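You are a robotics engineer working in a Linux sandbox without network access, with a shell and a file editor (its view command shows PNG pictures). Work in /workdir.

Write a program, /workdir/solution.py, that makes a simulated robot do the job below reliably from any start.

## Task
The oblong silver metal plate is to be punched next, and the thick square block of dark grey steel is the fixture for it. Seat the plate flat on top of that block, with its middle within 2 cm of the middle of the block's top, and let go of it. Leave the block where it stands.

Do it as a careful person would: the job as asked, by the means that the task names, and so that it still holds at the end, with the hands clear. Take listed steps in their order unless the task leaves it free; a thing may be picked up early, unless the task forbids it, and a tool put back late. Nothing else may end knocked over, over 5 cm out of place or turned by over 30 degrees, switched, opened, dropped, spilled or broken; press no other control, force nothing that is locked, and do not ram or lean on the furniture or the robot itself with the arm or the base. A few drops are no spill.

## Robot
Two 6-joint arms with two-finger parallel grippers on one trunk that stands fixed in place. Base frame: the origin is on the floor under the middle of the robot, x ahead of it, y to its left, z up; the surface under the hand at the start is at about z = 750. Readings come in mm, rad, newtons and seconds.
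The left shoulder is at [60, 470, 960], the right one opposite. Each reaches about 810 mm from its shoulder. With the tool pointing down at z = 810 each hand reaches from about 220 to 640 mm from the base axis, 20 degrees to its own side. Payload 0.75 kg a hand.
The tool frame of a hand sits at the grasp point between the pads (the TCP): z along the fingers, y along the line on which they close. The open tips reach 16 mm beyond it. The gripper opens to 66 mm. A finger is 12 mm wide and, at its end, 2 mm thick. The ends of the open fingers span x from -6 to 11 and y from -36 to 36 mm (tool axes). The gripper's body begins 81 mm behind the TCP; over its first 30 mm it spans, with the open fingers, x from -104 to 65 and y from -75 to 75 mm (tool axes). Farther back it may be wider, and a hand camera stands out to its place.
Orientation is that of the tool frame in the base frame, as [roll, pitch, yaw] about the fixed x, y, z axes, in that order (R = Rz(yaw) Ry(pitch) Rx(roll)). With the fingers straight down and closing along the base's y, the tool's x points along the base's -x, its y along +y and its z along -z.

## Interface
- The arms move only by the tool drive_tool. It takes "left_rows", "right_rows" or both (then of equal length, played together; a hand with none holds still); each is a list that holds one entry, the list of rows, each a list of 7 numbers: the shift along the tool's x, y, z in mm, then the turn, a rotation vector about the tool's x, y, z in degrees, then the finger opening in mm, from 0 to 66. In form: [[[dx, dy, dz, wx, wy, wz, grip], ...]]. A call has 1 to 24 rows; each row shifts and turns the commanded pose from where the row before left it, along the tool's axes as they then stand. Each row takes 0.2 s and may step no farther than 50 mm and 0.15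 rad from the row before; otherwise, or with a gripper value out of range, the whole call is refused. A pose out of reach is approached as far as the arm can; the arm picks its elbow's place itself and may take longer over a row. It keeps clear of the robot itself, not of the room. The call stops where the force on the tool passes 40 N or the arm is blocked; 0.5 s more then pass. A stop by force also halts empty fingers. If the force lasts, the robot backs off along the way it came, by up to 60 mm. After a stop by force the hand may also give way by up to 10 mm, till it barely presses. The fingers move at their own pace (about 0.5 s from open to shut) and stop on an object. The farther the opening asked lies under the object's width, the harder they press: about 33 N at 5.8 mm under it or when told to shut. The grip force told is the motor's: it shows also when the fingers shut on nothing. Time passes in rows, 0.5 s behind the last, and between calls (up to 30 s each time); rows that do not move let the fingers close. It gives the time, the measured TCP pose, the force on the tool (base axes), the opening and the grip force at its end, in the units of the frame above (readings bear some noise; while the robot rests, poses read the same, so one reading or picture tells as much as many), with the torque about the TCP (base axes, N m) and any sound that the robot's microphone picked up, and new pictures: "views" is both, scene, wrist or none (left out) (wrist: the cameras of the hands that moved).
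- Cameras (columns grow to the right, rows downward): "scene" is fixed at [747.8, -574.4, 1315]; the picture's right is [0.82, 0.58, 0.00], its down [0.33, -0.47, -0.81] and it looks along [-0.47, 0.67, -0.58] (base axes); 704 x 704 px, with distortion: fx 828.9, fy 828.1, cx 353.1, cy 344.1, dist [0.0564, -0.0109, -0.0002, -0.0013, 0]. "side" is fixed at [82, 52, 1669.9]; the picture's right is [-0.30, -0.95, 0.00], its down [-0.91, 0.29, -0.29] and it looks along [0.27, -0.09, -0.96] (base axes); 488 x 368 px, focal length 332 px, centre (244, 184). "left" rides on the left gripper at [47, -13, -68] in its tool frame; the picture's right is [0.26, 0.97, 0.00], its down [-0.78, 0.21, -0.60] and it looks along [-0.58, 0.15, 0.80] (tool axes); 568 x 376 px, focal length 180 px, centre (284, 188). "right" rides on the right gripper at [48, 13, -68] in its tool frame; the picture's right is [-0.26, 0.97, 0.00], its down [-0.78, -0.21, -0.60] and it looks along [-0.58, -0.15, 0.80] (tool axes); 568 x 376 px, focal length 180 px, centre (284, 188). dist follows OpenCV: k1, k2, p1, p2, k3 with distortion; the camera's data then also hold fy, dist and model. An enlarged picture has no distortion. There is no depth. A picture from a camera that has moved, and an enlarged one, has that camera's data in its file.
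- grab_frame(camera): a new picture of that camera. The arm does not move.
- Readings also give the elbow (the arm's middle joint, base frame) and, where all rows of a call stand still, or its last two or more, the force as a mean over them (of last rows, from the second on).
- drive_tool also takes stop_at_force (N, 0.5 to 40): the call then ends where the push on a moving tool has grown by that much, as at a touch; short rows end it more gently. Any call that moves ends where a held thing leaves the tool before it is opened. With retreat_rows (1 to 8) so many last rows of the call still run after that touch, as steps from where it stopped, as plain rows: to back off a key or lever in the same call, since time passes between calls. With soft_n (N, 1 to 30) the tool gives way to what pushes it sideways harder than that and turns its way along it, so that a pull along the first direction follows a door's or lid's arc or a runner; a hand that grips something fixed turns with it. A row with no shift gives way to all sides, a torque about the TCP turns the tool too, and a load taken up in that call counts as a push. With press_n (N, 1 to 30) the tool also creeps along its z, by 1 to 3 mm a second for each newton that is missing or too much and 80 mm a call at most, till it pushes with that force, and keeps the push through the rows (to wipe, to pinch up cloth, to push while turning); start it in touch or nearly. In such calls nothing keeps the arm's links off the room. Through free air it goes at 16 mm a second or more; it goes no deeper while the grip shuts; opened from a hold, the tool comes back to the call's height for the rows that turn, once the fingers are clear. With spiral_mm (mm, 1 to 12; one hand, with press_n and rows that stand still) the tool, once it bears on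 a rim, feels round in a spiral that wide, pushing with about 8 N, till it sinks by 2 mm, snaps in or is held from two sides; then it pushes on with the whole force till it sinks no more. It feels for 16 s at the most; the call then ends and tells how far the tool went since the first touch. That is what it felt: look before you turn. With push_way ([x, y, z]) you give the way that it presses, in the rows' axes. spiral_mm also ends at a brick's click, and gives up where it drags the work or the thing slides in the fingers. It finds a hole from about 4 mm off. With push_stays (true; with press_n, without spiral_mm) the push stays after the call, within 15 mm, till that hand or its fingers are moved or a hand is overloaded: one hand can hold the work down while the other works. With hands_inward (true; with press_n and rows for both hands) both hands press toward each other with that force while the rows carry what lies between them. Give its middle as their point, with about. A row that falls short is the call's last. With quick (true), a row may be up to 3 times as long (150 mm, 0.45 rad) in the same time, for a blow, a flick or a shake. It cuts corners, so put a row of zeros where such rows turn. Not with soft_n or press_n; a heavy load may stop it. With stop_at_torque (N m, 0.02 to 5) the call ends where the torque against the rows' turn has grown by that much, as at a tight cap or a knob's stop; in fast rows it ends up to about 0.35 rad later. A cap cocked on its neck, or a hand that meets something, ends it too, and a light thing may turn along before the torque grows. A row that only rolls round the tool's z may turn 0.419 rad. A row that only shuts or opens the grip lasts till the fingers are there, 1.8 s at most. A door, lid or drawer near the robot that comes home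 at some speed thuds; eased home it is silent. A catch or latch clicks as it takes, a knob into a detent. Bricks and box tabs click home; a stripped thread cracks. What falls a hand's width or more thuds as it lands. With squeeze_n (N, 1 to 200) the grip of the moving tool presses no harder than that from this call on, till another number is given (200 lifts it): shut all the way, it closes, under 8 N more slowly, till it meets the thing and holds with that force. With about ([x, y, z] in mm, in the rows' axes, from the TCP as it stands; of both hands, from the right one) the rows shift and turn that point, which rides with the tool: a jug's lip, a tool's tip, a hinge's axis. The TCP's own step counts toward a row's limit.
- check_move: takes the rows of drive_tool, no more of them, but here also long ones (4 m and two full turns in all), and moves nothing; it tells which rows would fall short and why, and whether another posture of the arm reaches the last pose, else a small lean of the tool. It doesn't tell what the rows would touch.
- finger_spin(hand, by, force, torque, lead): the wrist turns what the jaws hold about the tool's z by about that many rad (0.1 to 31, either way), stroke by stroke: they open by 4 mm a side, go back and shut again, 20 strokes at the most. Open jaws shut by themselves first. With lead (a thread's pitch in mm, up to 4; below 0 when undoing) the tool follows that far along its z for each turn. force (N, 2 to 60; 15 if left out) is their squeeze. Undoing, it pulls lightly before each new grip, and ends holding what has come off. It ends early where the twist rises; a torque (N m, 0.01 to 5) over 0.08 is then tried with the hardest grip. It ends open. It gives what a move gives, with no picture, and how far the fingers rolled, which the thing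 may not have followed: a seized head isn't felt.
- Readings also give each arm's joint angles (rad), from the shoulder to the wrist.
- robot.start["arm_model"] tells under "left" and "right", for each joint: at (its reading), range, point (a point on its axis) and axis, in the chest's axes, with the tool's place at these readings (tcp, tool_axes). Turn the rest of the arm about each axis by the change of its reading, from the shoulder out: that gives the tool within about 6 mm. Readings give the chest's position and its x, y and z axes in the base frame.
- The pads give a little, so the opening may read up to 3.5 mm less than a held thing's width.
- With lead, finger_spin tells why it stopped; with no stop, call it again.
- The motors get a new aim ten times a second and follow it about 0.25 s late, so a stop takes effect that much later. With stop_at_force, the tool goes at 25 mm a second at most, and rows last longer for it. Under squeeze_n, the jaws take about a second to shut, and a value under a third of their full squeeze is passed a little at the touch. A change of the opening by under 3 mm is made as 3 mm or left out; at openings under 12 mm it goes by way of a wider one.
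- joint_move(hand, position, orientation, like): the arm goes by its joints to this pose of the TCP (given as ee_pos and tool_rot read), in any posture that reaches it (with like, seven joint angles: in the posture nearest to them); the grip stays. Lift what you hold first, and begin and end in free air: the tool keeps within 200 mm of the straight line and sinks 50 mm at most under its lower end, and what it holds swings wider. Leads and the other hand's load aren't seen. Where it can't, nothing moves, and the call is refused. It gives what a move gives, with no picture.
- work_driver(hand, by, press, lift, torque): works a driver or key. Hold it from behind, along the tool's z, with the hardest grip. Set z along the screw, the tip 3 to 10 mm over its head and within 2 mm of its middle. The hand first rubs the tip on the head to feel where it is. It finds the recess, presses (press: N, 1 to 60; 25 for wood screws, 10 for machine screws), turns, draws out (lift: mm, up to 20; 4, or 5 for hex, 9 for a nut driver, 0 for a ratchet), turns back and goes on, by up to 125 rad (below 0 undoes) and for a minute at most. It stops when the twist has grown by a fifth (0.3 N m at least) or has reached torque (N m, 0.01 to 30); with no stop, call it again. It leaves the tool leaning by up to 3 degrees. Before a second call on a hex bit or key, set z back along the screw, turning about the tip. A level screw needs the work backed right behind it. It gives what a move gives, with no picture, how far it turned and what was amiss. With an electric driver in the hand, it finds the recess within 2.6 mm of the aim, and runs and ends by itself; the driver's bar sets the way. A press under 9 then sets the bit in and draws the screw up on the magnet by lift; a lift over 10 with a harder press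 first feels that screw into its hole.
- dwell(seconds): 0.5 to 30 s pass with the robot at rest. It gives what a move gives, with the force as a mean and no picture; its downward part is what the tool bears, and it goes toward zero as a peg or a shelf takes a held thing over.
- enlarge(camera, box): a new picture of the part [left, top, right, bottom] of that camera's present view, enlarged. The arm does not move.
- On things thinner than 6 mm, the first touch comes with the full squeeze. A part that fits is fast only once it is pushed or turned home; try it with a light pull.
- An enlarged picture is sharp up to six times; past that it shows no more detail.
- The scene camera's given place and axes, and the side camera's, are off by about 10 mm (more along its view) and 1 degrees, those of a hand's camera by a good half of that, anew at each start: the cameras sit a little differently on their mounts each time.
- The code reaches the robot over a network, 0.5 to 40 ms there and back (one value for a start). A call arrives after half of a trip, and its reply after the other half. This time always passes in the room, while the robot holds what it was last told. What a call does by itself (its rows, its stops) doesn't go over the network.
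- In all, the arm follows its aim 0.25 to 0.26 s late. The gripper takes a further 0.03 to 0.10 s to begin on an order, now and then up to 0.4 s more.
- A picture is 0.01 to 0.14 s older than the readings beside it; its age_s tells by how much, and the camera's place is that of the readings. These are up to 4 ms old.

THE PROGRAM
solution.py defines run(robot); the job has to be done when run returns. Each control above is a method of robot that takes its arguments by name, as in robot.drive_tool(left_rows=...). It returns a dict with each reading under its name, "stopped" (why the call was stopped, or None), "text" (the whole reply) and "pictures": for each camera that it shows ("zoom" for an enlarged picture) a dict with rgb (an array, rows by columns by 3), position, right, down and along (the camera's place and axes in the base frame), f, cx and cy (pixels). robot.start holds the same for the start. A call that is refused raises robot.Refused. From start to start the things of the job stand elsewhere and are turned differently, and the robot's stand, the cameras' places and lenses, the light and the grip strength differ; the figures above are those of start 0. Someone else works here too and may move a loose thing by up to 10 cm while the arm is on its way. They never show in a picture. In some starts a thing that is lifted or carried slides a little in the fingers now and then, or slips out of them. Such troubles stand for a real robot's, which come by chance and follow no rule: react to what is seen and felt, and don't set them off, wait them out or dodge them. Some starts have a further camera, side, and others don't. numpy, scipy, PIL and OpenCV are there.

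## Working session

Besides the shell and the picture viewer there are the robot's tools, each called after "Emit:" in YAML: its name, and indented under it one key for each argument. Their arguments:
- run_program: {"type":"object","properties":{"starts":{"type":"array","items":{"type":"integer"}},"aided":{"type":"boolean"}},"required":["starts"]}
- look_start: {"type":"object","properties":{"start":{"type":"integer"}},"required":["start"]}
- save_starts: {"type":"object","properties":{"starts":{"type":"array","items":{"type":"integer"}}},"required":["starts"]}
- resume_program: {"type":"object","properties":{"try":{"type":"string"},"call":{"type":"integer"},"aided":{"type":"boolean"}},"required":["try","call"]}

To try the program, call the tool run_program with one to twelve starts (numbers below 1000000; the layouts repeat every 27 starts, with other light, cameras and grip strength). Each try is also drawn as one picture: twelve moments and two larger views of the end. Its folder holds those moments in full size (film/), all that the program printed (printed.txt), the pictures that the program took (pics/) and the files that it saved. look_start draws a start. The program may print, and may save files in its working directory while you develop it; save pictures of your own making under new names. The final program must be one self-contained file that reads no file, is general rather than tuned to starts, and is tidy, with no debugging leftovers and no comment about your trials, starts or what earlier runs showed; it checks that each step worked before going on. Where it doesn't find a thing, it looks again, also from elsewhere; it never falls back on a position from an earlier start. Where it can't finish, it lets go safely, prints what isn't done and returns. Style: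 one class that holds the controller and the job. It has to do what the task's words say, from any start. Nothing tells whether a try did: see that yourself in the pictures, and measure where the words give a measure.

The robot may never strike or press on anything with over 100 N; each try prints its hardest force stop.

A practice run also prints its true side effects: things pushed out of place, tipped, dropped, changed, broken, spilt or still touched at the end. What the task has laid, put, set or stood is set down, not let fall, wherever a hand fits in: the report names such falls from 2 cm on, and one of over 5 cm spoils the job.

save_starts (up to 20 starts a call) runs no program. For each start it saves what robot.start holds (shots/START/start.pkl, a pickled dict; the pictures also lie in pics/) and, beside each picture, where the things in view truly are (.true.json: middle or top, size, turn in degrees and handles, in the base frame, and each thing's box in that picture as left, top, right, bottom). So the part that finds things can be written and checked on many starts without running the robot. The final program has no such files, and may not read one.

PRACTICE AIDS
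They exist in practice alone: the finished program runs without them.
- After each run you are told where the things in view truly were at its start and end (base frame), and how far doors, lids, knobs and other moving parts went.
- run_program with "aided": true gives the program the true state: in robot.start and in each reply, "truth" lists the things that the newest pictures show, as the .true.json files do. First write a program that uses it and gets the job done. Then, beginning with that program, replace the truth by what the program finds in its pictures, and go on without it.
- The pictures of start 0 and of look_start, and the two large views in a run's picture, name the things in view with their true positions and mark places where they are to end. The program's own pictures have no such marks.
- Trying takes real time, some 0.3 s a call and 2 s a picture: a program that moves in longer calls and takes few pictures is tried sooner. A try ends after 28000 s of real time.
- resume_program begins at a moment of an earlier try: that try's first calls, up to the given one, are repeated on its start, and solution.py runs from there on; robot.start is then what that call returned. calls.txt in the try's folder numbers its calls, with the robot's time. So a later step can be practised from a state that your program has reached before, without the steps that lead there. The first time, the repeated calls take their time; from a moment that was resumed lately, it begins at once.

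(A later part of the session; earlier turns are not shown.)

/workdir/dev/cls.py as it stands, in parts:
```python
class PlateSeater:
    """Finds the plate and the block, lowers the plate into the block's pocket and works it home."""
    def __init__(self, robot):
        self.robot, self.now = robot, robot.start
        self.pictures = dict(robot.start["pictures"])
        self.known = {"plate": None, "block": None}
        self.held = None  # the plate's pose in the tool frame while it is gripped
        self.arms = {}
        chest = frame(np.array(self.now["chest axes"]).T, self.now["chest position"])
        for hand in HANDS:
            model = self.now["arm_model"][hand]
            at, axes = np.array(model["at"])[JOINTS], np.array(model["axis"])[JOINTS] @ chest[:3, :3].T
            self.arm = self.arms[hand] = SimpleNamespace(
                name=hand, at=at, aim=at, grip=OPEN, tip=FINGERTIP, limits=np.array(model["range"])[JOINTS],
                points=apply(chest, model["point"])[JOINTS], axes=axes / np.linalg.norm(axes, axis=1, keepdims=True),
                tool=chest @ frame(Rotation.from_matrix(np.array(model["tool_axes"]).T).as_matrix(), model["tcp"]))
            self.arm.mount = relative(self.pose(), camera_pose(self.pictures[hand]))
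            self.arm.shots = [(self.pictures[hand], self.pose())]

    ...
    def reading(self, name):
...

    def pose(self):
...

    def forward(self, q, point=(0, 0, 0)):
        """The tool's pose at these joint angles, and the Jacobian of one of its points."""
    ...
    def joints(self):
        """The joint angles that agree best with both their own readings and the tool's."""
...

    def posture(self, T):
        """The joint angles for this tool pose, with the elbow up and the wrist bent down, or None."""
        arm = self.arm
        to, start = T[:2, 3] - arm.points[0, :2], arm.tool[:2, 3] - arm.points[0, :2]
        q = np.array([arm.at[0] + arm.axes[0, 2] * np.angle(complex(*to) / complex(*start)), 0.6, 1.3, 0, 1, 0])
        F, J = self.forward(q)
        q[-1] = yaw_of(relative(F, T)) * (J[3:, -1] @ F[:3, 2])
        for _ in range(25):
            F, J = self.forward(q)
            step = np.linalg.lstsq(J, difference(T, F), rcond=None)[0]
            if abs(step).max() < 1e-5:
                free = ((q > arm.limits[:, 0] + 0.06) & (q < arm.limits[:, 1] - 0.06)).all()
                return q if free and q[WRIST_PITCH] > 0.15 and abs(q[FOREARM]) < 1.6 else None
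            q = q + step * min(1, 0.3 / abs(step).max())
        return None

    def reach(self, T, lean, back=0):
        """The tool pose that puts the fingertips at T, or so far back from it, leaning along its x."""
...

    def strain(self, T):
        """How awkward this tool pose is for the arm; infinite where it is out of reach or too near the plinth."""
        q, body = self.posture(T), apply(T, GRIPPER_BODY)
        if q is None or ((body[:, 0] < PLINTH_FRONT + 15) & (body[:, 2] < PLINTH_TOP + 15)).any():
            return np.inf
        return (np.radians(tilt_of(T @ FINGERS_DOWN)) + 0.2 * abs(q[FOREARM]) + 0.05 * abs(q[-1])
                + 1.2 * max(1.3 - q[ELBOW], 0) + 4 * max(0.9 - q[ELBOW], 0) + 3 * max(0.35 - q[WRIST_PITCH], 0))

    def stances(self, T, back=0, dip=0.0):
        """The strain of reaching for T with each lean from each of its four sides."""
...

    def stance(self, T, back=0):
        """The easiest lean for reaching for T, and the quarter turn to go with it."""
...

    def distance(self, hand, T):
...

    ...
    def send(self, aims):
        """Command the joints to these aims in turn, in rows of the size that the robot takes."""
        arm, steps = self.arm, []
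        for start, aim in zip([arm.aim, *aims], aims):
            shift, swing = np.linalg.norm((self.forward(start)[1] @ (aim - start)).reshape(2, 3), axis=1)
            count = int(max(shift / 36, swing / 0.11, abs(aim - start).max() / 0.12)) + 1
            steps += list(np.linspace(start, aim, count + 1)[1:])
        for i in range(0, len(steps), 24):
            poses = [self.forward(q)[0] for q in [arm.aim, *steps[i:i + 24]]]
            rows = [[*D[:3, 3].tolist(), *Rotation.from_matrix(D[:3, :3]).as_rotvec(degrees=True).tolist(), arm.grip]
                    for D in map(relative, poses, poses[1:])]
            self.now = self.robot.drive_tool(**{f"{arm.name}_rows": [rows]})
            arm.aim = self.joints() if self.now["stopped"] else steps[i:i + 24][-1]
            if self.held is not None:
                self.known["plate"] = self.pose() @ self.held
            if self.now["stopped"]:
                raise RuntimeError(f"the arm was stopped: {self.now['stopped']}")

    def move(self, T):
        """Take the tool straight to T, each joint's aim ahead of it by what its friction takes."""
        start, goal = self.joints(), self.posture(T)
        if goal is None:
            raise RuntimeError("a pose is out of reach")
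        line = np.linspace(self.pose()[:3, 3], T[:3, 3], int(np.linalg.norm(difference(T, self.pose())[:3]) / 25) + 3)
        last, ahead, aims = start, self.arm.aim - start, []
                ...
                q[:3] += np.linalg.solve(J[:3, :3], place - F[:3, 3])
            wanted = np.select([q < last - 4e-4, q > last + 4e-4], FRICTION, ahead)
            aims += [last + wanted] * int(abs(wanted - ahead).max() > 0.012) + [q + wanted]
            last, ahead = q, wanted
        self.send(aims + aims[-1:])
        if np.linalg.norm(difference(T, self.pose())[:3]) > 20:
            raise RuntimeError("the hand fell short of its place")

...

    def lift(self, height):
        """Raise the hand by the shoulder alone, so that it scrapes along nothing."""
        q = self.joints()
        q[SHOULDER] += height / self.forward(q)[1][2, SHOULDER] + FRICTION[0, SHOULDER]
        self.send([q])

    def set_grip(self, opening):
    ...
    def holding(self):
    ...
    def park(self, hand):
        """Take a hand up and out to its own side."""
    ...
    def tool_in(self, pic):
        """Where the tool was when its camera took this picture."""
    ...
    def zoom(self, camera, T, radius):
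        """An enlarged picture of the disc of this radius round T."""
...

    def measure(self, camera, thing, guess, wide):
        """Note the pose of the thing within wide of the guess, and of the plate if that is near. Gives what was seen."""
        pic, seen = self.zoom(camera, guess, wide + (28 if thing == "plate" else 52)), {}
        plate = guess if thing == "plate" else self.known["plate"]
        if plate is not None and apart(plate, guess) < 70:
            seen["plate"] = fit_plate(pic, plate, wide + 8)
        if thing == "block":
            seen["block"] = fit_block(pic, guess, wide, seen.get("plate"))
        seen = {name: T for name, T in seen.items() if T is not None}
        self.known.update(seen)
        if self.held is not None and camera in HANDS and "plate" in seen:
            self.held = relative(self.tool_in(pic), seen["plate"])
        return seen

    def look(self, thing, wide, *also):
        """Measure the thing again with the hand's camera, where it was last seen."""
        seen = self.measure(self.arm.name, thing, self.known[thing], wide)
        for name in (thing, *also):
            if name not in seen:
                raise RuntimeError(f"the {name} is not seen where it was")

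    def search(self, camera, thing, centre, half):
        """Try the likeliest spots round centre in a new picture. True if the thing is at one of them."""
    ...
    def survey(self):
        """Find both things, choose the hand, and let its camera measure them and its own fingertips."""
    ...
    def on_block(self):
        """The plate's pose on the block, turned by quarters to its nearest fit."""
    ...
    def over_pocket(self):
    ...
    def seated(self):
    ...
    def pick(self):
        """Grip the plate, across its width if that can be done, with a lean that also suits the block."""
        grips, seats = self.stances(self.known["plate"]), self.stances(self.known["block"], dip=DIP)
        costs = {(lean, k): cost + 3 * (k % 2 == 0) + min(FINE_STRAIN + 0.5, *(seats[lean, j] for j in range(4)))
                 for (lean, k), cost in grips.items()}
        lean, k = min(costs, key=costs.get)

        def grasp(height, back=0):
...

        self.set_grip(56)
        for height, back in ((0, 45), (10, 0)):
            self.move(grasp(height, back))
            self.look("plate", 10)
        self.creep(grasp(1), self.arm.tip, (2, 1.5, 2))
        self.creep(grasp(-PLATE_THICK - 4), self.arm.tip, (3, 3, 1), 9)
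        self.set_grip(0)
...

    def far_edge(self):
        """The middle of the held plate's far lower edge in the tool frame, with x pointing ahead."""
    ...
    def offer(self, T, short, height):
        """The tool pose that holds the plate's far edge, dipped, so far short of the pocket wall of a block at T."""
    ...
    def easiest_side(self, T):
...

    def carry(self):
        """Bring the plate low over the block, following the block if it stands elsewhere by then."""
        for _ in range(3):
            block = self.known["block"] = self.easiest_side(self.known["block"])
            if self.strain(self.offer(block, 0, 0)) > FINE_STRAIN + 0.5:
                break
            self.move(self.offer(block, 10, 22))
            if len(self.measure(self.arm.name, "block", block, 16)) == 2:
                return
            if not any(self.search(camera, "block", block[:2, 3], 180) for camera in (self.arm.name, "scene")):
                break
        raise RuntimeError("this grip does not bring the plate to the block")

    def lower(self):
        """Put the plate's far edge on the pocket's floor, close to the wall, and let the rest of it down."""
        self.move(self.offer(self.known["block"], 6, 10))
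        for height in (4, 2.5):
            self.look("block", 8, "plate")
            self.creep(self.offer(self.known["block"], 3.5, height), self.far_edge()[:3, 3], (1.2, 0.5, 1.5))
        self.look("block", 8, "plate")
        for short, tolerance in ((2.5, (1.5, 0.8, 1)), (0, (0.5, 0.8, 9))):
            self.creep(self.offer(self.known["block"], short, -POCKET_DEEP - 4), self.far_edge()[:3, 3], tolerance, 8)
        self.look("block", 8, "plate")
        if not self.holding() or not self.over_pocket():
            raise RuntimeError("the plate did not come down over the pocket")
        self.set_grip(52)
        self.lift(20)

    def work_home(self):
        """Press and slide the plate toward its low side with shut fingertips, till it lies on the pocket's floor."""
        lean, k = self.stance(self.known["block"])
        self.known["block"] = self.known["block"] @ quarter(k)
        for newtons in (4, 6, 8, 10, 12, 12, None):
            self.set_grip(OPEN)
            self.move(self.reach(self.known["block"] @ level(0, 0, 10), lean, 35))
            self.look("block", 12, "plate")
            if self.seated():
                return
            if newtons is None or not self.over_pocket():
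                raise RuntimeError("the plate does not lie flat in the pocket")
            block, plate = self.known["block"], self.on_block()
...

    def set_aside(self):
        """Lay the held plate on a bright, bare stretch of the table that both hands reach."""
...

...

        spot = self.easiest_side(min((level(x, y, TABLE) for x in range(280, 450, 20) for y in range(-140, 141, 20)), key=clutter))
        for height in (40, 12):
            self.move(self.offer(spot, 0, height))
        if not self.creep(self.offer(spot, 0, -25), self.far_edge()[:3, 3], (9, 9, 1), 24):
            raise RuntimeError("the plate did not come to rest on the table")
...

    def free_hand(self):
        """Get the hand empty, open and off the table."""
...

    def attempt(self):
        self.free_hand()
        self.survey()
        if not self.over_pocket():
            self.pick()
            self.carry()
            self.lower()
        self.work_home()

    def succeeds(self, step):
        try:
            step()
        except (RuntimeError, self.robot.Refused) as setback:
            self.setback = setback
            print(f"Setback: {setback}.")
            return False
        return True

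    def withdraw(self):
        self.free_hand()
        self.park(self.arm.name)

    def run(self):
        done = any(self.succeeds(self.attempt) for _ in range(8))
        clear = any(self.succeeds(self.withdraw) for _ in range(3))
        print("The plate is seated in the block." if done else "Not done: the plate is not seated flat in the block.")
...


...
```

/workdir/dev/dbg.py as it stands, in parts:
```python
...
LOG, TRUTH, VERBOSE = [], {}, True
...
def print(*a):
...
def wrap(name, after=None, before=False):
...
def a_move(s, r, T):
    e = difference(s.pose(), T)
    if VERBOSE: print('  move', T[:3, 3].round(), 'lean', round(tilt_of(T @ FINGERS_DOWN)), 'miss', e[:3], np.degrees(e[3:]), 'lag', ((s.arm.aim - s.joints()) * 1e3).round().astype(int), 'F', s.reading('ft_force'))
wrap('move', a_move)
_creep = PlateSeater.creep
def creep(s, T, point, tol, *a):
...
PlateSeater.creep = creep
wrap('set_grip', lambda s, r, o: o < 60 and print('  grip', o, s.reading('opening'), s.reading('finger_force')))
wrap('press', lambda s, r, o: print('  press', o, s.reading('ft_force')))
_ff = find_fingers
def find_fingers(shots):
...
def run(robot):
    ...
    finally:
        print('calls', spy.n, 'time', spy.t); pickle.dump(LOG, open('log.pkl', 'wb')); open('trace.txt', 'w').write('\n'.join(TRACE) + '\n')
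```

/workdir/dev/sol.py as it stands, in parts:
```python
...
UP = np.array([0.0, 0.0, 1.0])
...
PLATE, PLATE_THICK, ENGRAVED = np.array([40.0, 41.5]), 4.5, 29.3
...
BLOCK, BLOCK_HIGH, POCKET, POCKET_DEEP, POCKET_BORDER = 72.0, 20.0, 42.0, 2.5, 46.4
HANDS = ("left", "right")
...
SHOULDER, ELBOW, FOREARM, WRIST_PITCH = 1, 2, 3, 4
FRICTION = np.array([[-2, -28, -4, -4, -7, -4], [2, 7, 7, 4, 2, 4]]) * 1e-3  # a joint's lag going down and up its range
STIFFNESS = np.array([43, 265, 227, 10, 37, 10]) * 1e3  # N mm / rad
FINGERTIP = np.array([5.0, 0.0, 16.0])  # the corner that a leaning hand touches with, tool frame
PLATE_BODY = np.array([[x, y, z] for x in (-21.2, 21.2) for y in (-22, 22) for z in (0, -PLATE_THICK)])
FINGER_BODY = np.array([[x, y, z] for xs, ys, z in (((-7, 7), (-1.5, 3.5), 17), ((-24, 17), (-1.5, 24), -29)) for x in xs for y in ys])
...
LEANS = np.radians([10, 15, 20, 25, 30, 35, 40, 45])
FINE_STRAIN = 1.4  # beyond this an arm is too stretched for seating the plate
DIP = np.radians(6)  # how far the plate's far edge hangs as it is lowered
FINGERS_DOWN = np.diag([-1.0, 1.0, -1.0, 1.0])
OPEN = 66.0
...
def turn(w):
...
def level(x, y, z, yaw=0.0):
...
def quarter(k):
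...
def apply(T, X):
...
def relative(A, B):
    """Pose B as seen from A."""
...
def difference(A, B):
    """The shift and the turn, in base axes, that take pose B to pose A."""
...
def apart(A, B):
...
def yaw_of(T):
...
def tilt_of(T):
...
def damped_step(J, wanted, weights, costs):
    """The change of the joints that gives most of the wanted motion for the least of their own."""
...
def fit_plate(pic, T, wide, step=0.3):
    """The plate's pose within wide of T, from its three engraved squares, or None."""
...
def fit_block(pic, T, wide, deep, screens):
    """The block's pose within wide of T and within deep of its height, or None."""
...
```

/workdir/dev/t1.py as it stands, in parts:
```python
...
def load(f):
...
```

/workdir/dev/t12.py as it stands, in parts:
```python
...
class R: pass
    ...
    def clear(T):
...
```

```bash
cd /workdir; cat > dev/t24.py <<'E'
import pickle,json,glob,time,sys
exec(open('dev/sol.py').read()+open('dev/cls.py').read())
class R: pass
def one(s):
    r=R(); r.start=pickle.load(open(f'shots/{s}/start.pkl','rb'))
    th={t['name']:t for t in json.load(open(f'shots/{s}/pics/000_scene.true.json'))['things']}
    p=th['oblong blank backup plate']; b=th['steel punching block']
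    P=level(*p['centre'][:2],749,np.radians(p['yaw'])); B=level(*b['centre'][:2],765,np.radians(b['yaw']))
    c=PlateSeater(r); c.arm=c.arms[min(HANDS,key=lambda h:(max(c.distance(h,P),690),max(c.distance(h,P),c.distance(h,B))))]
    f=lambda x:'  - ' if x>9 else f'{x:4.1f}'
    grips,seats=c.stances(P),c.stances(B,dip=DIP)
    line=f"{s:2d} {c.arm.name[0]} B{b['centre'][0]:.0f},{b['centre'][1]:4.0f} grip"+''.join(f(min(grips[l,1],grips[l,3])) for l in LEANS)+' seat'+''.join(f(min(seats[l,j] for j in range(4))) for l in LEANS)
    c.arm=c.arms[HANDS[c.arm.name=='left']]; seats=c.stances(B,dip=DIP)
    return line+' other'+''.join(f(min(seats[l,j] for j in range(4))) for l in LEANS[:6])
from multiprocessing import Pool
print('\n'.join(Pool(2).map(one,range(27))))
E
python3 dev/t24.py; cut -c1-200 runs/011_start8/trace.txt | sed -n 1,75p
```

```text
 0 r B259,  98 grip 1.6 0.8 0.7 0.7 0.7 0.8 1.0 1.2 seat 2.2 1.3 0.8 0.9 0.9 0.9 1.0 1.0 other 0.1 0.2 0.3 0.5 0.6 0.7
 1 r B272,-141 grip 1.6 0.8 0.7 0.7 0.7 0.8 1.0 1.2 seat 0.1 0.2 0.3 0.5 0.6 0.7 0.8 0.9 other  -   -   -   -   -   - 
 2 r B321,  43 grip  -   -   -  2.1 1.3 1.1 1.1 1.3 seat 0.5 0.4 0.4 0.4 0.4 0.6 1.6 1.8 other 0.1 0.2 0.3 0.4 0.6 0.7
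 3 r B314, 145 grip  -   -  1.3 0.9 0.9 0.9 0.9 1.2 seat  -   -   -   -   -   -  2.3 1.8 other 0.1 0.2 0.3 0.5 0.6 0.7
 4 r B268, 124 grip  -   -  1.3 0.9 0.9 0.9 0.9 1.2 seat  -   -  1.8 0.9 0.8 0.8 0.8 0.9 other 0.1 0.2 0.3 0.5 0.6 0.7
 5 r B309,  83 grip  -   -   -  1.6 1.1 1.1 1.1 1.1 seat  -  1.1 0.6 0.6 0.5 0.5 0.7  -  other 0.1 0.2 0.3 0.5 0.6 0.8
 6 r B290, 101 grip  -   -  1.3 0.9 0.9 0.9 0.9 1.2 seat  -  1.8 0.9 0.7 0.6 0.6 0.7 1.0 other 0.1 0.2 0.4 0.5 0.6 0.7
 7 r B339, 137 grip  -   -   -  2.1 1.3 1.1 1.1 1.3 seat  -   -   -   -   -  1.6 1.1  -  other 0.1 0.2 0.2 0.4 0.6 0.7
 8 r B244, 152 grip  -   -   -  2.1 1.3 1.1 1.1 1.3 seat  -   -   -   -   -   -   -   -  other 0.1 0.2 0.4 0.5 0.6 0.7
 9 r B352,  33 grip 1.6 0.8 0.7 0.7 0.7 0.8 1.0 1.2 seat 0.9 0.6 0.6 0.6 0.6 0.7 0.8 0.9 other 0.1 0.2 0.3 0.4 0.5 0.7
10 r B357, -11 grip  -   -   -  1.6 1.1 1.1 1.1 1.1 seat 0.3 0.2 0.3 0.4 0.5 0.6 0.9 1.0 other 0.5 0.5 0.5 0.5 0.6 0.7
11 r B267,  12 grip 1.6 0.8 0.7 0.7 0.7 0.8 1.0 1.2 seat 0.1 0.2 0.3 0.5 0.6 0.7 0.8 1.0 other 0.1 0.2 0.3 0.5 0.6 0.7
12 r B294,  79 grip 0.6 0.6 0.5 0.5 0.7 0.8 1.0 1.2 seat 1.6 0.6 0.5 2.4 2.6  -   -   -  other 0.1 0.2 0.3 0.5 0.6 0.8
13 r B344, 147 grip  -   -  1.3 0.9 0.9 0.9 0.9 1.2 seat  -   -   -   -   -  2.1 1.4 1.2 other 0.1 0.2 0.3 0.4 0.6 0.7
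14 r B273,  -3 grip  -   -   -  1.6 1.1 1.1 1.1 1.1 seat 0.1 0.2 0.3 0.5 0.6 0.7 0.8 0.9 other 0.1 0.2 0.3 0.5 0.6 0.7
15 r B242,  86 grip  -   -  1.3 0.9 0.9 0.9 0.9 1.2 seat 1.0 0.6 0.6 0.7 0.8 0.8 0.9 1.0 other 0.1 0.2 0.3 0.5 0.6 0.7
16 r B312,  35 grip 1.6 0.8 0.7 0.7 0.7 0.8 1.0 1.2 seat 0.4 0.4 0.4 0.4 0.5 0.7 0.8 1.0 other 0.1 0.2 0.3 0.4 0.6 0.7
17 l B252, 151 grip 0.3 0.4 0.5 0.6 0.7 0.8 0.9 1.1 seat 0.1 0.2 0.3 0.5 0.6 0.8 0.9 1.0 other  -   -   -   -   -   - 
18 r B351, 120 grip  -   -  1.3 0.9 0.9 0.9 0.9 1.2 seat  -   -   -   -  1.6 1.0 1.0 1.0 other 0.1 0.2 0.4 0.5 0.6 0.8
19 r B305, 111 grip  -   -  1.3 0.9 0.9 0.9 0.9 1.2 seat  -   -  1.6 0.8  -   -   -   -  other 0.1 0.2 0.3 0.5 0.6 0.8
20 r B367,  87 grip  -   -  1.3 0.9 0.9 0.9 0.9 1.2 seat  -   -  2.3 1.3 0.9 0.9 0.9 0.9 other 0.1 0.2 0.2 0.3 0.5 0.7
21 r B384,  79 grip  -   -   -  1.6 1.1 1.0 1.1 1.1 seat  -   -   -  1.8 1.2 1.0 1.0 1.1 other 0.1 0.2 0.3 0.4 0.5 0.7
22 r B359, -27 grip  -   -   -  1.6 1.1 1.1 1.1 1.1 seat 0.2 0.2 0.3 0.4 0.6 0.7 0.8 1.0 other 0.8 0.6 0.5 0.5 0.5 0.7
23 r B316,  -6 grip  -   -   -  1.6 1.1 1.1 1.1 1.1 seat 0.1 0.2 0.3 0.4 0.5 0.7 0.9 1.1 other 0.2 0.2 0.3 0.4 0.6 0.7
24 r B356, -33 grip 1.6 0.8 0.7 0.7 0.7 0.8 1.0 1.2 seat 0.1 0.2 0.3 0.4 0.5 0.7 0.8 0.9 other 0.8 0.5 0.4 0.4 0.5 0.6
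25 r B399,  68 grip 1.6 0.8 0.7 0.7 0.7 0.8 1.0 1.2 seat  -   -   -  1.5 1.0 0.9 0.9 1.0 other 0.1 0.2 0.3 0.5 0.6 0.7
26 r B309, 119 grip  -   -   -  1.6 1.1 1.1 1.1 1.1 seat  -   -  2.2 1.1 0.8 0.7 0.7  -  other 0.1 0.2 0.3 0.5 0.6 0.7
[0 0s] == locate plate right
  see#2 scene plate P [578.8 -49.7 746.6] [144.3  -0.   -0.2] TRUE [583.0, -48.0, 753.0] 143.0 0 B [244.0, 152.0] 153.0
[2 0s] == locate block right
  see#4 scene block B [236.4 142.5 768.3] [64.6  0.  -0.1] TRUE [583.0, -48.0, 753.0] 143.0 0 B [244.0, 152.0] 153.0
  move [ 395.  470. 1001.] lean 0 miss [-0.1 -0.2 -0.4] [-0.7 -0.1 -0.2] lag [  5   8   5 -12  -4   9] F [0.4, -1.5, 6.8]
[5 8s] == inspect block right
  move [216.  98. 886.] lean 25 miss [-0.7  0.2  1.6] [-0.1 -0.7  0.2] lag [ -3  10  -5  11  -8 -10] F [-3.7, -19.0, 0.6]
  see#8 right block B [244.7 143.5 762.8] [64.4  0.2 -0.5] TRUE [583.0, -48.0, 753.0] 143.0 0 B [244.0, 152.0] 153.0
[8 12s] == inspect plate right
  move [544. -97. 867.] lean 30 miss [-1.7  2.6  3.1] [ 0.3  0.2 -0.2] lag [ -6  11  -3   1 -10 -12] F [-17.0, -10.2, 2.6]
  see#11 right plate NONE at [ 593.6 -132.8  755. ] TRUE [583.0, -48.0, 753.0] 143.0 0 B [244.0, 152.0] 153.0
  see#12 right plate P [582.6 -54.1 752.2] [144.    0.2   0.1] TRUE [583.0, -48.0, 753.0] 143.0 0 B [244.0, 152.0] 153.0
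  fingers [ 7.8 -1.  -3. ] 0.66 singles [ 7.8 -1.  -3. ] 0.69 [ 7.8 -0.8 -3.4] 0.76 [ 7.8 -1.  -2.6] 0.54
[12 17s] == pick right
  grip 56 56.2 0.1
  move [563. -79. 805.] lean 40 miss [-1.8  0.8  0.2] [-0.2  0.6 -0. ] lag [  0   8  10  18 -19 -23] F [-5.7, -4.5, 5.2]
  see#15 right plate P [583.8 -54.9 752.1] [143.8   0.4   0. ] TRUE [583.0, -48.0, 753.0] 143.0 0 B [244.0, 152.0] 153.0
  move [581. -56. 780.] lean 40 miss [-0.8 -0.8  1.3] [0.1 0.4 0. ] lag [  3  13 -10  -9  -3   5] F [-19.5, -12.6, 5.4]
  see#17 right plate P [583.9 -55.6 752.1] [143.8   0.4   0.1] TRUE [583.0, -48.0, 753.0] 143.0 0 B [244.0, 152.0] 153.0
  creep 6 False left [ 0.6 -1.2 -0.1] [ 0.2 -0.3  0. ] lag [ -2   6   9  -9 -12   2] F [-6.2, -3.8, 5.6]
  creep 5 True left [-0.6  0.7 -6.2] [0.  0.2 0.3] lag [ -1  16   7   2  -6 -10] F [-13.7, -11.9, 10.6]
  grip 0 39.4 32.6
  see#31 right plate P [591.5 -50.6 781.7] [143.6   1.4  -2.4] tip [-3.8  0.1 -3.2] TRUE [591.0, -43.0, 783.0] 143.0 3 B [244.0, 152.0] 153.0
[31 34s] == carry right
Setback: this grip does not bring the plate to the block.
[32 34s] == set_aside right
  move [279.   0. 812.] lean 34 miss [ 3.1  1.1 -1.1] [-0.2 -0.1 -0.4] lag [  4 -35  17  20  -5 -23] F [9.9, 13.2, -9.5]
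  move [279.   0. 784.] lean 34 miss [2.1 0.7 1.3] [ 0.  -0.1 -0.1] lag [  4   7  12  13  -9 -12] F [1.2, 1.3, 4.6]
  creep 14 True left [ -2.4   1.1 -20. ] [-0.   0.3 -0. ] lag [-2 30  1  0 -2  8] F [-7.7, -11.0, 13.6]
  grip 56 56.6 0.0
  move [ 403. -469.  998.] lean 0 miss [-0.5 -0.3 -2.2] [ 0.9  0.2 -0.1] lag [  8   5  -9 -20   6  15] F [-13.5, -0.2, -5.7]
[55 62s] == inspect block left
  move [229. 151. 895.] lean 10 miss [0.7 2.2 3.1] [ 0.1 -0.7  0.3] lag [  0  19  -9  12 -12 -11] F [-3.6, 11.1, 1.4]
  see#58 left block B [252.5 128.8 768.1] [62.7  2.4 -3.1] TRUE [277.0, 10.0, 752.0] 179.0 0 B [244.0, 152.0] 153.0
[58 67s] == inspect plate left
  move [281.  20. 880.] lean 10 miss [0.7 1.2 0.4] [-0.  -0.3  0. ] lag [ -1  12 -10   9   8  -5] F [-9.0, 14.3, -1.0]
  see#61 left plate NONE at [427.7 -56.9 755. ] TRUE [277.0, 10.0, 752.0] 179.0 0 B [244.0, 152.0] 153.0
  see#62 left plate NONE at [ 419.1 -105.9  755. ] TRUE [277.0, 10.0, 752.0] 179.0 0 B [244.0, 152.0] 153.0
  see#63 left plate P [279.  -21.9 752.8] [179.5   2.    3.5] TRUE [277.0, 10.0, 752.0] 179.0 0 B [244.0, 152.0] 153.0
  fingers [-7.4  3.6  5.2] 0.66 singles [-7.4  3.8  5.8] 0.52 [-7.4  3.6  4.8] 0.74 [-7.2  3.6  4.8] 0.74
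[63 71s] == pick left
  grip 56 56.2 0.0
  move [273.  -0. 816.] lean 14 miss [3.8 0.8 0.3] [ 0.1 -0.3  0. ] lag [ 7  5 12 11 -9 -3] F [0.8, -0.2, 5.2]
  see#66 left plate NONE at [279.  -21.9 752.8] TRUE [223.0, 2.0, 752.0] 178.0 0 B [244.0, 152.0] 153.0
Setback: the plate is not seen where it was.
[67 77s] == inspect block left
  move [229. 137. 899.] lean 10 miss [1.2 0.6 1.2] [-0.2 -0.6  0.2] lag [  2 -23   3   7   6  -5] F [8.0, -13.2, -4.6]
  see#70 left block B [252.5 128.  767.4] [62.6  2.3 -3. ] TRUE [223.0, 2.0, 752.0] 178.0 0 B [244.0, 152.0] 153.0
[70 81s] == inspect plate left
  move [276.   3. 884.] lean 10 miss [-0.2  1.5  0.3] [ 0.2 -0.5  0. ] lag [ -5  12 -11  15   5 -10] F [-8.5, 16.0, -0.8]
  see#73 left plate NONE at [ 419.4 -135.8  755. ] TRUE [223.0, 2.0, 752.0] 178.0 0 B [244.0, 152.0] 153.0
  see#74 left plate NONE at [ 449.2 -142.2  755. ] TRUE [223.0, 2.0, 752.0] 178.0 0 B [244.0, 152.0] 153.0
  see#75 left plate NONE at [ 406.8 -119.3  755. ] TRUE [223.0, 2.0, 752.0] 178.0 0 B [244.0, 152.0] 153.0
  see#76 left plate NONE at [199.2 -72.4 755. ] TRUE [223.0, 2.0, 752.0] 178.0 0 B [244.0, 152.0] 153.0
  see#77 left plate P [223.4 -30.2 751.1] [178.6   2.1   3.6] TRUE [223.0, 2.0, 752.0] 178.0 0 B [244.0, 152.0] 153.0
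  fingers [-7.2  3.6  4.8] 0.74 singles [-7.4  3.6  4.8] 0.74 [-7.2  3.6  4.8] 0.74 [-7.4  3.6  5. ] 0.73 [-7.2  3.6  4.8] 0.74
[77 85s] == pick left
  grip 56 56.2 0.1
  move [224. -44. 817.] lean 7 miss [ 3.5  0.6 -1. ] [ 0.4 -0.7 -0.2] lag [ 3  1  3 11 -2  4] F [-6.4, 25.0, 1.1]
  see#81 left plate NONE at [223.4 -30.2 751.1] TRUE [223.0, 2.0, 752.0] 178.0 0 B [244.0, 152.0] 153.0
Setback: the plate is not seen where it was.
[82 98s] == inspect block left
  move [229. 136. 898.] lean 10 miss [ 3.3 -0.7  1. ] [-0.1 -0.8 -0.2] lag [  0 -29  10  11  -2  -7] F [6.7, -14.0, -2.1]
  see#86 left block B [252.5 128.1 767.5] [62.6  2.4 -3. ] TRUE [223.0, 2.0, 752.0] 178.0 0 B [244.0, 152.0] 153.0
[86 105s] == inspect plate left
  move [220.  -5. 883.] lean 10 miss [ 0.6  1.7 -0.9] [ 0.4 -0.6 -0. ] lag [  0   8  -9  18   3 -11] F [-5.0, 15.9, 0.2]
  see#89 left plate P [221.3 -31.3 752.5] [178.5   1.6   3.8] TRUE [223.0, 2.0, 752.0] 178.0 0 B [244.0, 152.0] 153.0
  fingers [-7.2  3.6  4.8] 0.68 singles [-7.4  3.6  5. ] 0.73 [-7.2  3.6  4.8] 0.74 [-7.4  3.6  5. ] 0.73 [-8.4  5.   8.2] 0.58
[89 109s] == pick left
  grip 56 56.2 0.1
  move [223. -45. 818.] lean 6 miss [ 3.2  1.9 -2.4] [ 0.4 -0.6 -0.3] lag [ 4  3 -6  9  4  8] F [-7.0, 25.0, 1.2]
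  see#93 left plate NONE at [221.3 -31.3 752.5] TRUE [223.0, 2.0, 752.0] 178.0 0 B [244.0, 152.0] 153.0
Setback: the plate is not seen where it was.
[94 121s] == inspect block left
  move [229. 136. 898.] lean 10 miss [ 1.5 -0.1  2.5] [-0.2 -0.9 -0.2] lag [ -5 -21   5  12  -3 -13] F [6.2, -14.9, -1.8]
```

```bash
cd /workdir; python3 - <<'E'
s=open('dev/sol.py').read()
s=s.replace('''FRICTION = np.array([[-2, -28, -4, -4, -7, -4], [2, 7, 7, 4, 2, 4]]) * 1e-3  # a joint's lag going down and up its range
''','''FRICTION = np.array([2, 16, 5, 4, 4, 4]) * 1e-3  # how far a moving joint trails its aim, rad
''')
s=s.replace("FINE_STRAIN = 1.4 ","FINE_STRAIN = 1.3 ")
open('dev/sol.py','w').write(s)

c=open('dev/cls.py').read()
def rep(a,b):
    global c
    assert c.count(a)==1,(c.count(a),a)
    c=c.replace(a,b)
def body(start,end,new):
    global c
    a=c.index('    def '+start+'('); b=c.index(end,a+10)
    c=c[:a]+new+c[b:]
rep('''    def posture(self, T):''','''    def lags(self):
        """How far each joint's aim lies ahead of it, to judge by the motors' torques."""
        wrench = np.r_[self.reading("ft_force"), np.multiply(self.reading("ft_torque"), 1000)]
        return -wrench @ self.forward(self.joints())[1] / STIFFNESS

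    def push(self):
        """The downward force with which the shoulder works, against its own friction and whatever the hand bears on."""
        return -self.lags()[SHOULDER] * STIFFNESS[SHOULDER] / self.forward(self.joints())[1][2, SHOULDER]

    def posture(self, T):''')
rep('''        return (np.radians(tilt_of(T @ FINGERS_DOWN)) + 0.2 * abs(q[FOREARM]) + 0.05 * abs(q[-1])
''','''        lean = np.radians(tilt_of(T @ FINGERS_DOWN))
        return (lean + 3 * max(lean - 0.6, 0) + 0.2 * abs(q[FOREARM]) + 0.05 * abs(q[-1])
''')
rep('''            arm.aim = self.joints() if self.now["stopped"] else steps[i:i + 24][-1]
''','''            felt = self.joints() + self.lags()
            arm.aim = felt if self.now["stopped"] else (felt + steps[i:i + 24][-1]) / 2
''')
rep('''            wanted = np.select([q < last - 4e-4, q > last + 4e-4], FRICTION, ahead)
''','''            wanted = np.where(abs(q - last) > 4e-4, np.sign(q - last) * FRICTION, ahead)
''')
rep("+ FRICTION[0, SHOULDER]","- FRICTION[SHOULDER]")
body('creep','    def lift(','''    def creep(self, T, point, tolerance, newtons=4, steps=14):
        """Lead a point of the tool to its place in T by small steps, never upward, and pressing down only so hard.

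        The tolerances hold along the hand's heading, across it and downward. True if the hand bears on something.
        """
        axes, arm = turn(UP * yaw_of(T @ FINGERS_DOWN)), self.arm
        for _ in range(steps):
            error, spare = difference(T @ level(*point), self.pose() @ level(*point)), arm.free + newtons - self.push()
            error[2] = min(error[2], 0) if spare > 0 else 0
            if (abs(error[:3] @ axes) < tolerance).all() and abs(error[5]) < 0.009:
                break
            wanted = np.r_[axes @ np.clip(0.6 * error[:3] @ axes, -2, 2), 0.6 * error[3:]]
            wanted[2] = max(wanted[2], -0.5 - 0.3 * max(spare, 0))
            J, weights = self.forward(self.joints(), point)[1], np.array([1, 1, 1, 25, 25, 60])
            step = damped_step(J, wanted, weights, np.array([30, 30, 30, 8, 8, 8]))
            if step[SHOULDER] < 0:  # turning the shoulder back would first have to undo its large friction
                step = damped_step(J, wanted, weights, np.array([30, 1e5, 30, 8, 8, 8]))
            self.send([arm.aim + step])
        return self.push() > arm.free + newtons / 2

''')
rep('''        if np.linalg.norm(difference(T, self.pose())[:3]) > 20:
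''','''        self.arm.free = self.push()
        if np.linalg.norm(difference(T, self.pose())[:3]) > 20:
''')
body('measure','    def look(','''    def measure(self, camera, thing, guess, wide):
        """Note the pose of the thing within wide of the guess, and of the plate if that is near. Gives what was seen."""
        pic, seen, screens = self.zoom(camera, guess, wide + (28 if thing == "plate" else 52)), {}, []
        plate = guess if thing == "plate" else self.known["plate"]
        if plate is not None and apart(plate, guess) < 70:
            seen["plate"] = fit_plate(pic, plate, wide + 8)
            screens.append(apply(plate if seen["plate"] is None else seen["plate"], PLATE_BODY))
        if camera in HANDS:
            finger = FINGER_BODY + (0, self.reading("opening") / 2, 0)
            screens += [apply(self.tool_in(pic), finger * (1, side, 1) + self.arm.tip - FINGERTIP) for side in (1, -1)]
        if thing == "block":
            seen["block"] = fit_block(pic, guess, wide, 7 if self.held is not None else wide + 4, screens)
        seen = {name: T for name, T in seen.items() if T is not None}
        self.known.update(seen)
        if self.held is not None and camera in HANDS and "plate" in seen:
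            self.held = relative(self.tool_in(pic), seen["plate"])
        return seen

''')
rep('''        costs = {(lean, k): cost + 3 * (k % 2 == 0) + min(FINE_STRAIN + 0.5, *(seats[lean, j] for j in range(4)))
                 for (lean, k), cost in grips.items()}
''','''        seats = {lean: min(seats[lean, k] for k in range(4)) for lean in LEANS}
        costs = {(lean, k): cost + 3 * (k % 2 == 0) + 4 * max(CLEAR_LEAN - lean, 0) + (seats[lean] if seats[lean] < FINE_STRAIN else 2.5)
                 for (lean, k), cost in grips.items()}
''')
rep('''        for height, back in ((0, 45), (10, 0)):
            self.move(grasp(height, back))
            self.look("plate", 10)
''','''        for height, back, wide in ((0, 90, 35), (0, 45, 15), (10, 0, 10)):
            self.move(grasp(height, back))
            self.look("plate", wide)
''')
rep("self.arm.tip, (3, 3, 1), 9)","self.arm.tip, (3, 3, 1), steps=12)")
body('carry','    def set_aside(','''    def carry(self):
        """Bring the plate low over the block, wherever that stands by then. False if this grip cannot get it there."""
        for _ in range(3):
            block = self.known["block"] = self.easiest_side(self.known["block"])
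            if self.strain(self.offer(block, 0, 0)) > FINE_STRAIN + 0.3:
                return False
            self.move(self.offer(block, 10, 22))
            if "block" in self.measure(self.arm.name, "block", block, 16):
                return True
            if not any(self.search(camera, "block", block[:2, 3], 180) for camera in (self.arm.name, "scene")):
                break
        raise RuntimeError("the block is not seen where it was")

    def lower(self):
        """Put the plate's far edge on the pocket's floor, close to the wall, and let the rest of it down."""
        self.move(self.offer(self.known["block"], 6, 10))
        for short, height, tolerance in ((3.5, 4, (1.2, 0.5, 1.5)), (3, 2.5, (1.2, 0.5, 1.5)), (2, -POCKET_DEEP - 4, (1.5, 0.8, 1))):
            self.measure(self.arm.name, "block", self.known["block"], 8)
            bears = self.creep(self.offer(self.known["block"], short, height), self.far_edge()[:3, 3], tolerance)
        self.measure(self.arm.name, "block", self.known["block"], 8)
        if not (self.holding() and self.over_pocket() and (bears or self.on_block()[2, 3] < PLATE_THICK + 2)):
            raise RuntimeError("the plate did not come down over the pocket")
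        self.set_grip(52)
        self.lift(20)

    def work_home(self):
        """Press and slide the plate toward its low side with shut fingertips, till it lies on the pocket's floor."""
        lean, k = self.stance(self.known["block"])
        self.known["block"] = self.known["block"] @ quarter(k)
        for newtons in (7, 9, 11, 13, 13, None):
            self.set_grip(OPEN)
            self.move(self.reach(self.known["block"] @ level(0, 0, 10), lean, 35))
            self.look("block", 15, "plate")
            if self.seated():
                return
            if newtons is None or not self.over_pocket():
                raise RuntimeError("the plate does not lie flat in the pocket")
            block, plate = self.known["block"], self.on_block()
            low = plate[:2, 2] if tilt_of(plate) > 1.5 else -plate[:2, 3]
            low = low / np.linalg.norm(low)
            spot = block @ level(*(plate[:2, 3] - 9 * low), plate[2, 3])
            self.set_grip(0)
            self.move(self.reach(spot @ level(0, 0, 9), lean))
            if self.creep(self.reach(spot @ level(0, 0, -8), lean), self.arm.tip, (3, 2, 1), newtons, 18):
                slide = block[:3, :3] @ [*(2 * low - plate[:2, 3]), -5]
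                self.creep(level(*slide) @ self.pose(), self.arm.tip, (0.5, 0.5, 1), newtons, 8)
            self.lift(15)

''')
rep("range(280, 450, 20)","range(310, 450, 20)")
rep("(9, 9, 1), 24)","(9, 9, 1), steps=30)")
body('attempt','    def withdraw(','''    def attempt(self):
        """Go on with the job from whatever state it is in. False if the plate was only laid down for a better grip."""
        self.free_hand()
        self.survey()
        if not self.over_pocket():
            self.pick()
            if not self.carry():
                self.set_aside()
                return False
            self.lower()
        self.work_home()
        return True

    def succeeds(self, step):
        try:
            return step()
        except (RuntimeError, self.robot.Refused) as setback:
            print(f"Setback: {setback}.")
            return False

''')
rep('''        self.park(self.arm.name)

''','''        self.park(self.arm.name)
        return True

''')
rep("for _ in range(8))\n        clear","for _ in range(12))\n        clear")
rep("aim=at, grip=OPEN,","aim=at, free=0.0, grip=OPEN,")
open('dev/cls.py','w').write(c)
s=open('dev/sol.py').read()
s=s.replace("DIP = np","CLEAR_LEAN = np.radians(20)  # with less lean, the held plate hides most of the block from the hand's camera\nDIP = np")
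open('dev/sol.py','w').write(s)

d=open('dev/dbg.py').read()
a=d.index('_creep = '); b=d.index("wrap('set_grip'")
d=d[:a]+'''_creep, _send, STEPS, SENDS = PlateSeater.creep, PlateSeater.send, [], []
def send(s, aims):
    z0, a0 = apply(s.pose(), s.arm.tip)[2], s.arm.aim
    try: _send(s, aims)
    finally:
        SENDS.append(dict(n=s.robot.n, arm=s.arm.name, a0=a0, sent=aims[-1], aim=s.arm.aim, q=s.joints(), lags=s.lags(), F=s.reading('ft_force'), T=s.pose(), many=len(aims)))
    STEPS.append(f"{(s.forward(a0, s.arm.tip)[1] @ (aims[-1] - a0))[2]:.1f}/{apply(s.pose(), s.arm.tip)[2] - z0:.1f}/{s.push():.1f}")
PlateSeater.send = send
def creep(s, T, point, tol, *a, **k):
    n = s.robot.n; STEPS.clear()
    try: r = _creep(s, T, point, tol, *a, **k)
    finally: print(f'    free {s.arm.free:.1f} steps', *STEPS)
    e = difference(T @ level(*point), s.pose() @ level(*point))
    if VERBOSE: print('  creep', s.robot.n - n, r, 'left', e[:3] @ turn(UP * yaw_of(T @ FINGERS_DOWN)), np.degrees(e[3:]), 'F', s.reading('ft_force'))
    return r
PlateSeater.creep = creep
'''+d[b:]
d=d.replace("wrap('press', lambda s, r, o: print('  press', o, s.reading('ft_force')))\n","")
d=d.replace("((s.arm.aim - s.joints()) * 1e3).round().astype(int), 'F', s.reading('ft_force'))\nwrap('move'","(s.lags() * 1e3).round().astype(int), 'F', s.reading('ft_force'))\nwrap('move'")
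d=d.replace("pickle.dump(LOG, open('log.pkl', 'wb'));","pickle.dump(LOG, open('log.pkl', 'wb')); pickle.dump(SENDS, open('sends.pkl', 'wb'));")
open('dev/dbg.py','w').write(d)
E
cat dev/sol.py dev/cls.py dev/dbg.py > solution.py; python3 -c "import solution"
```

```text
(no output)
```

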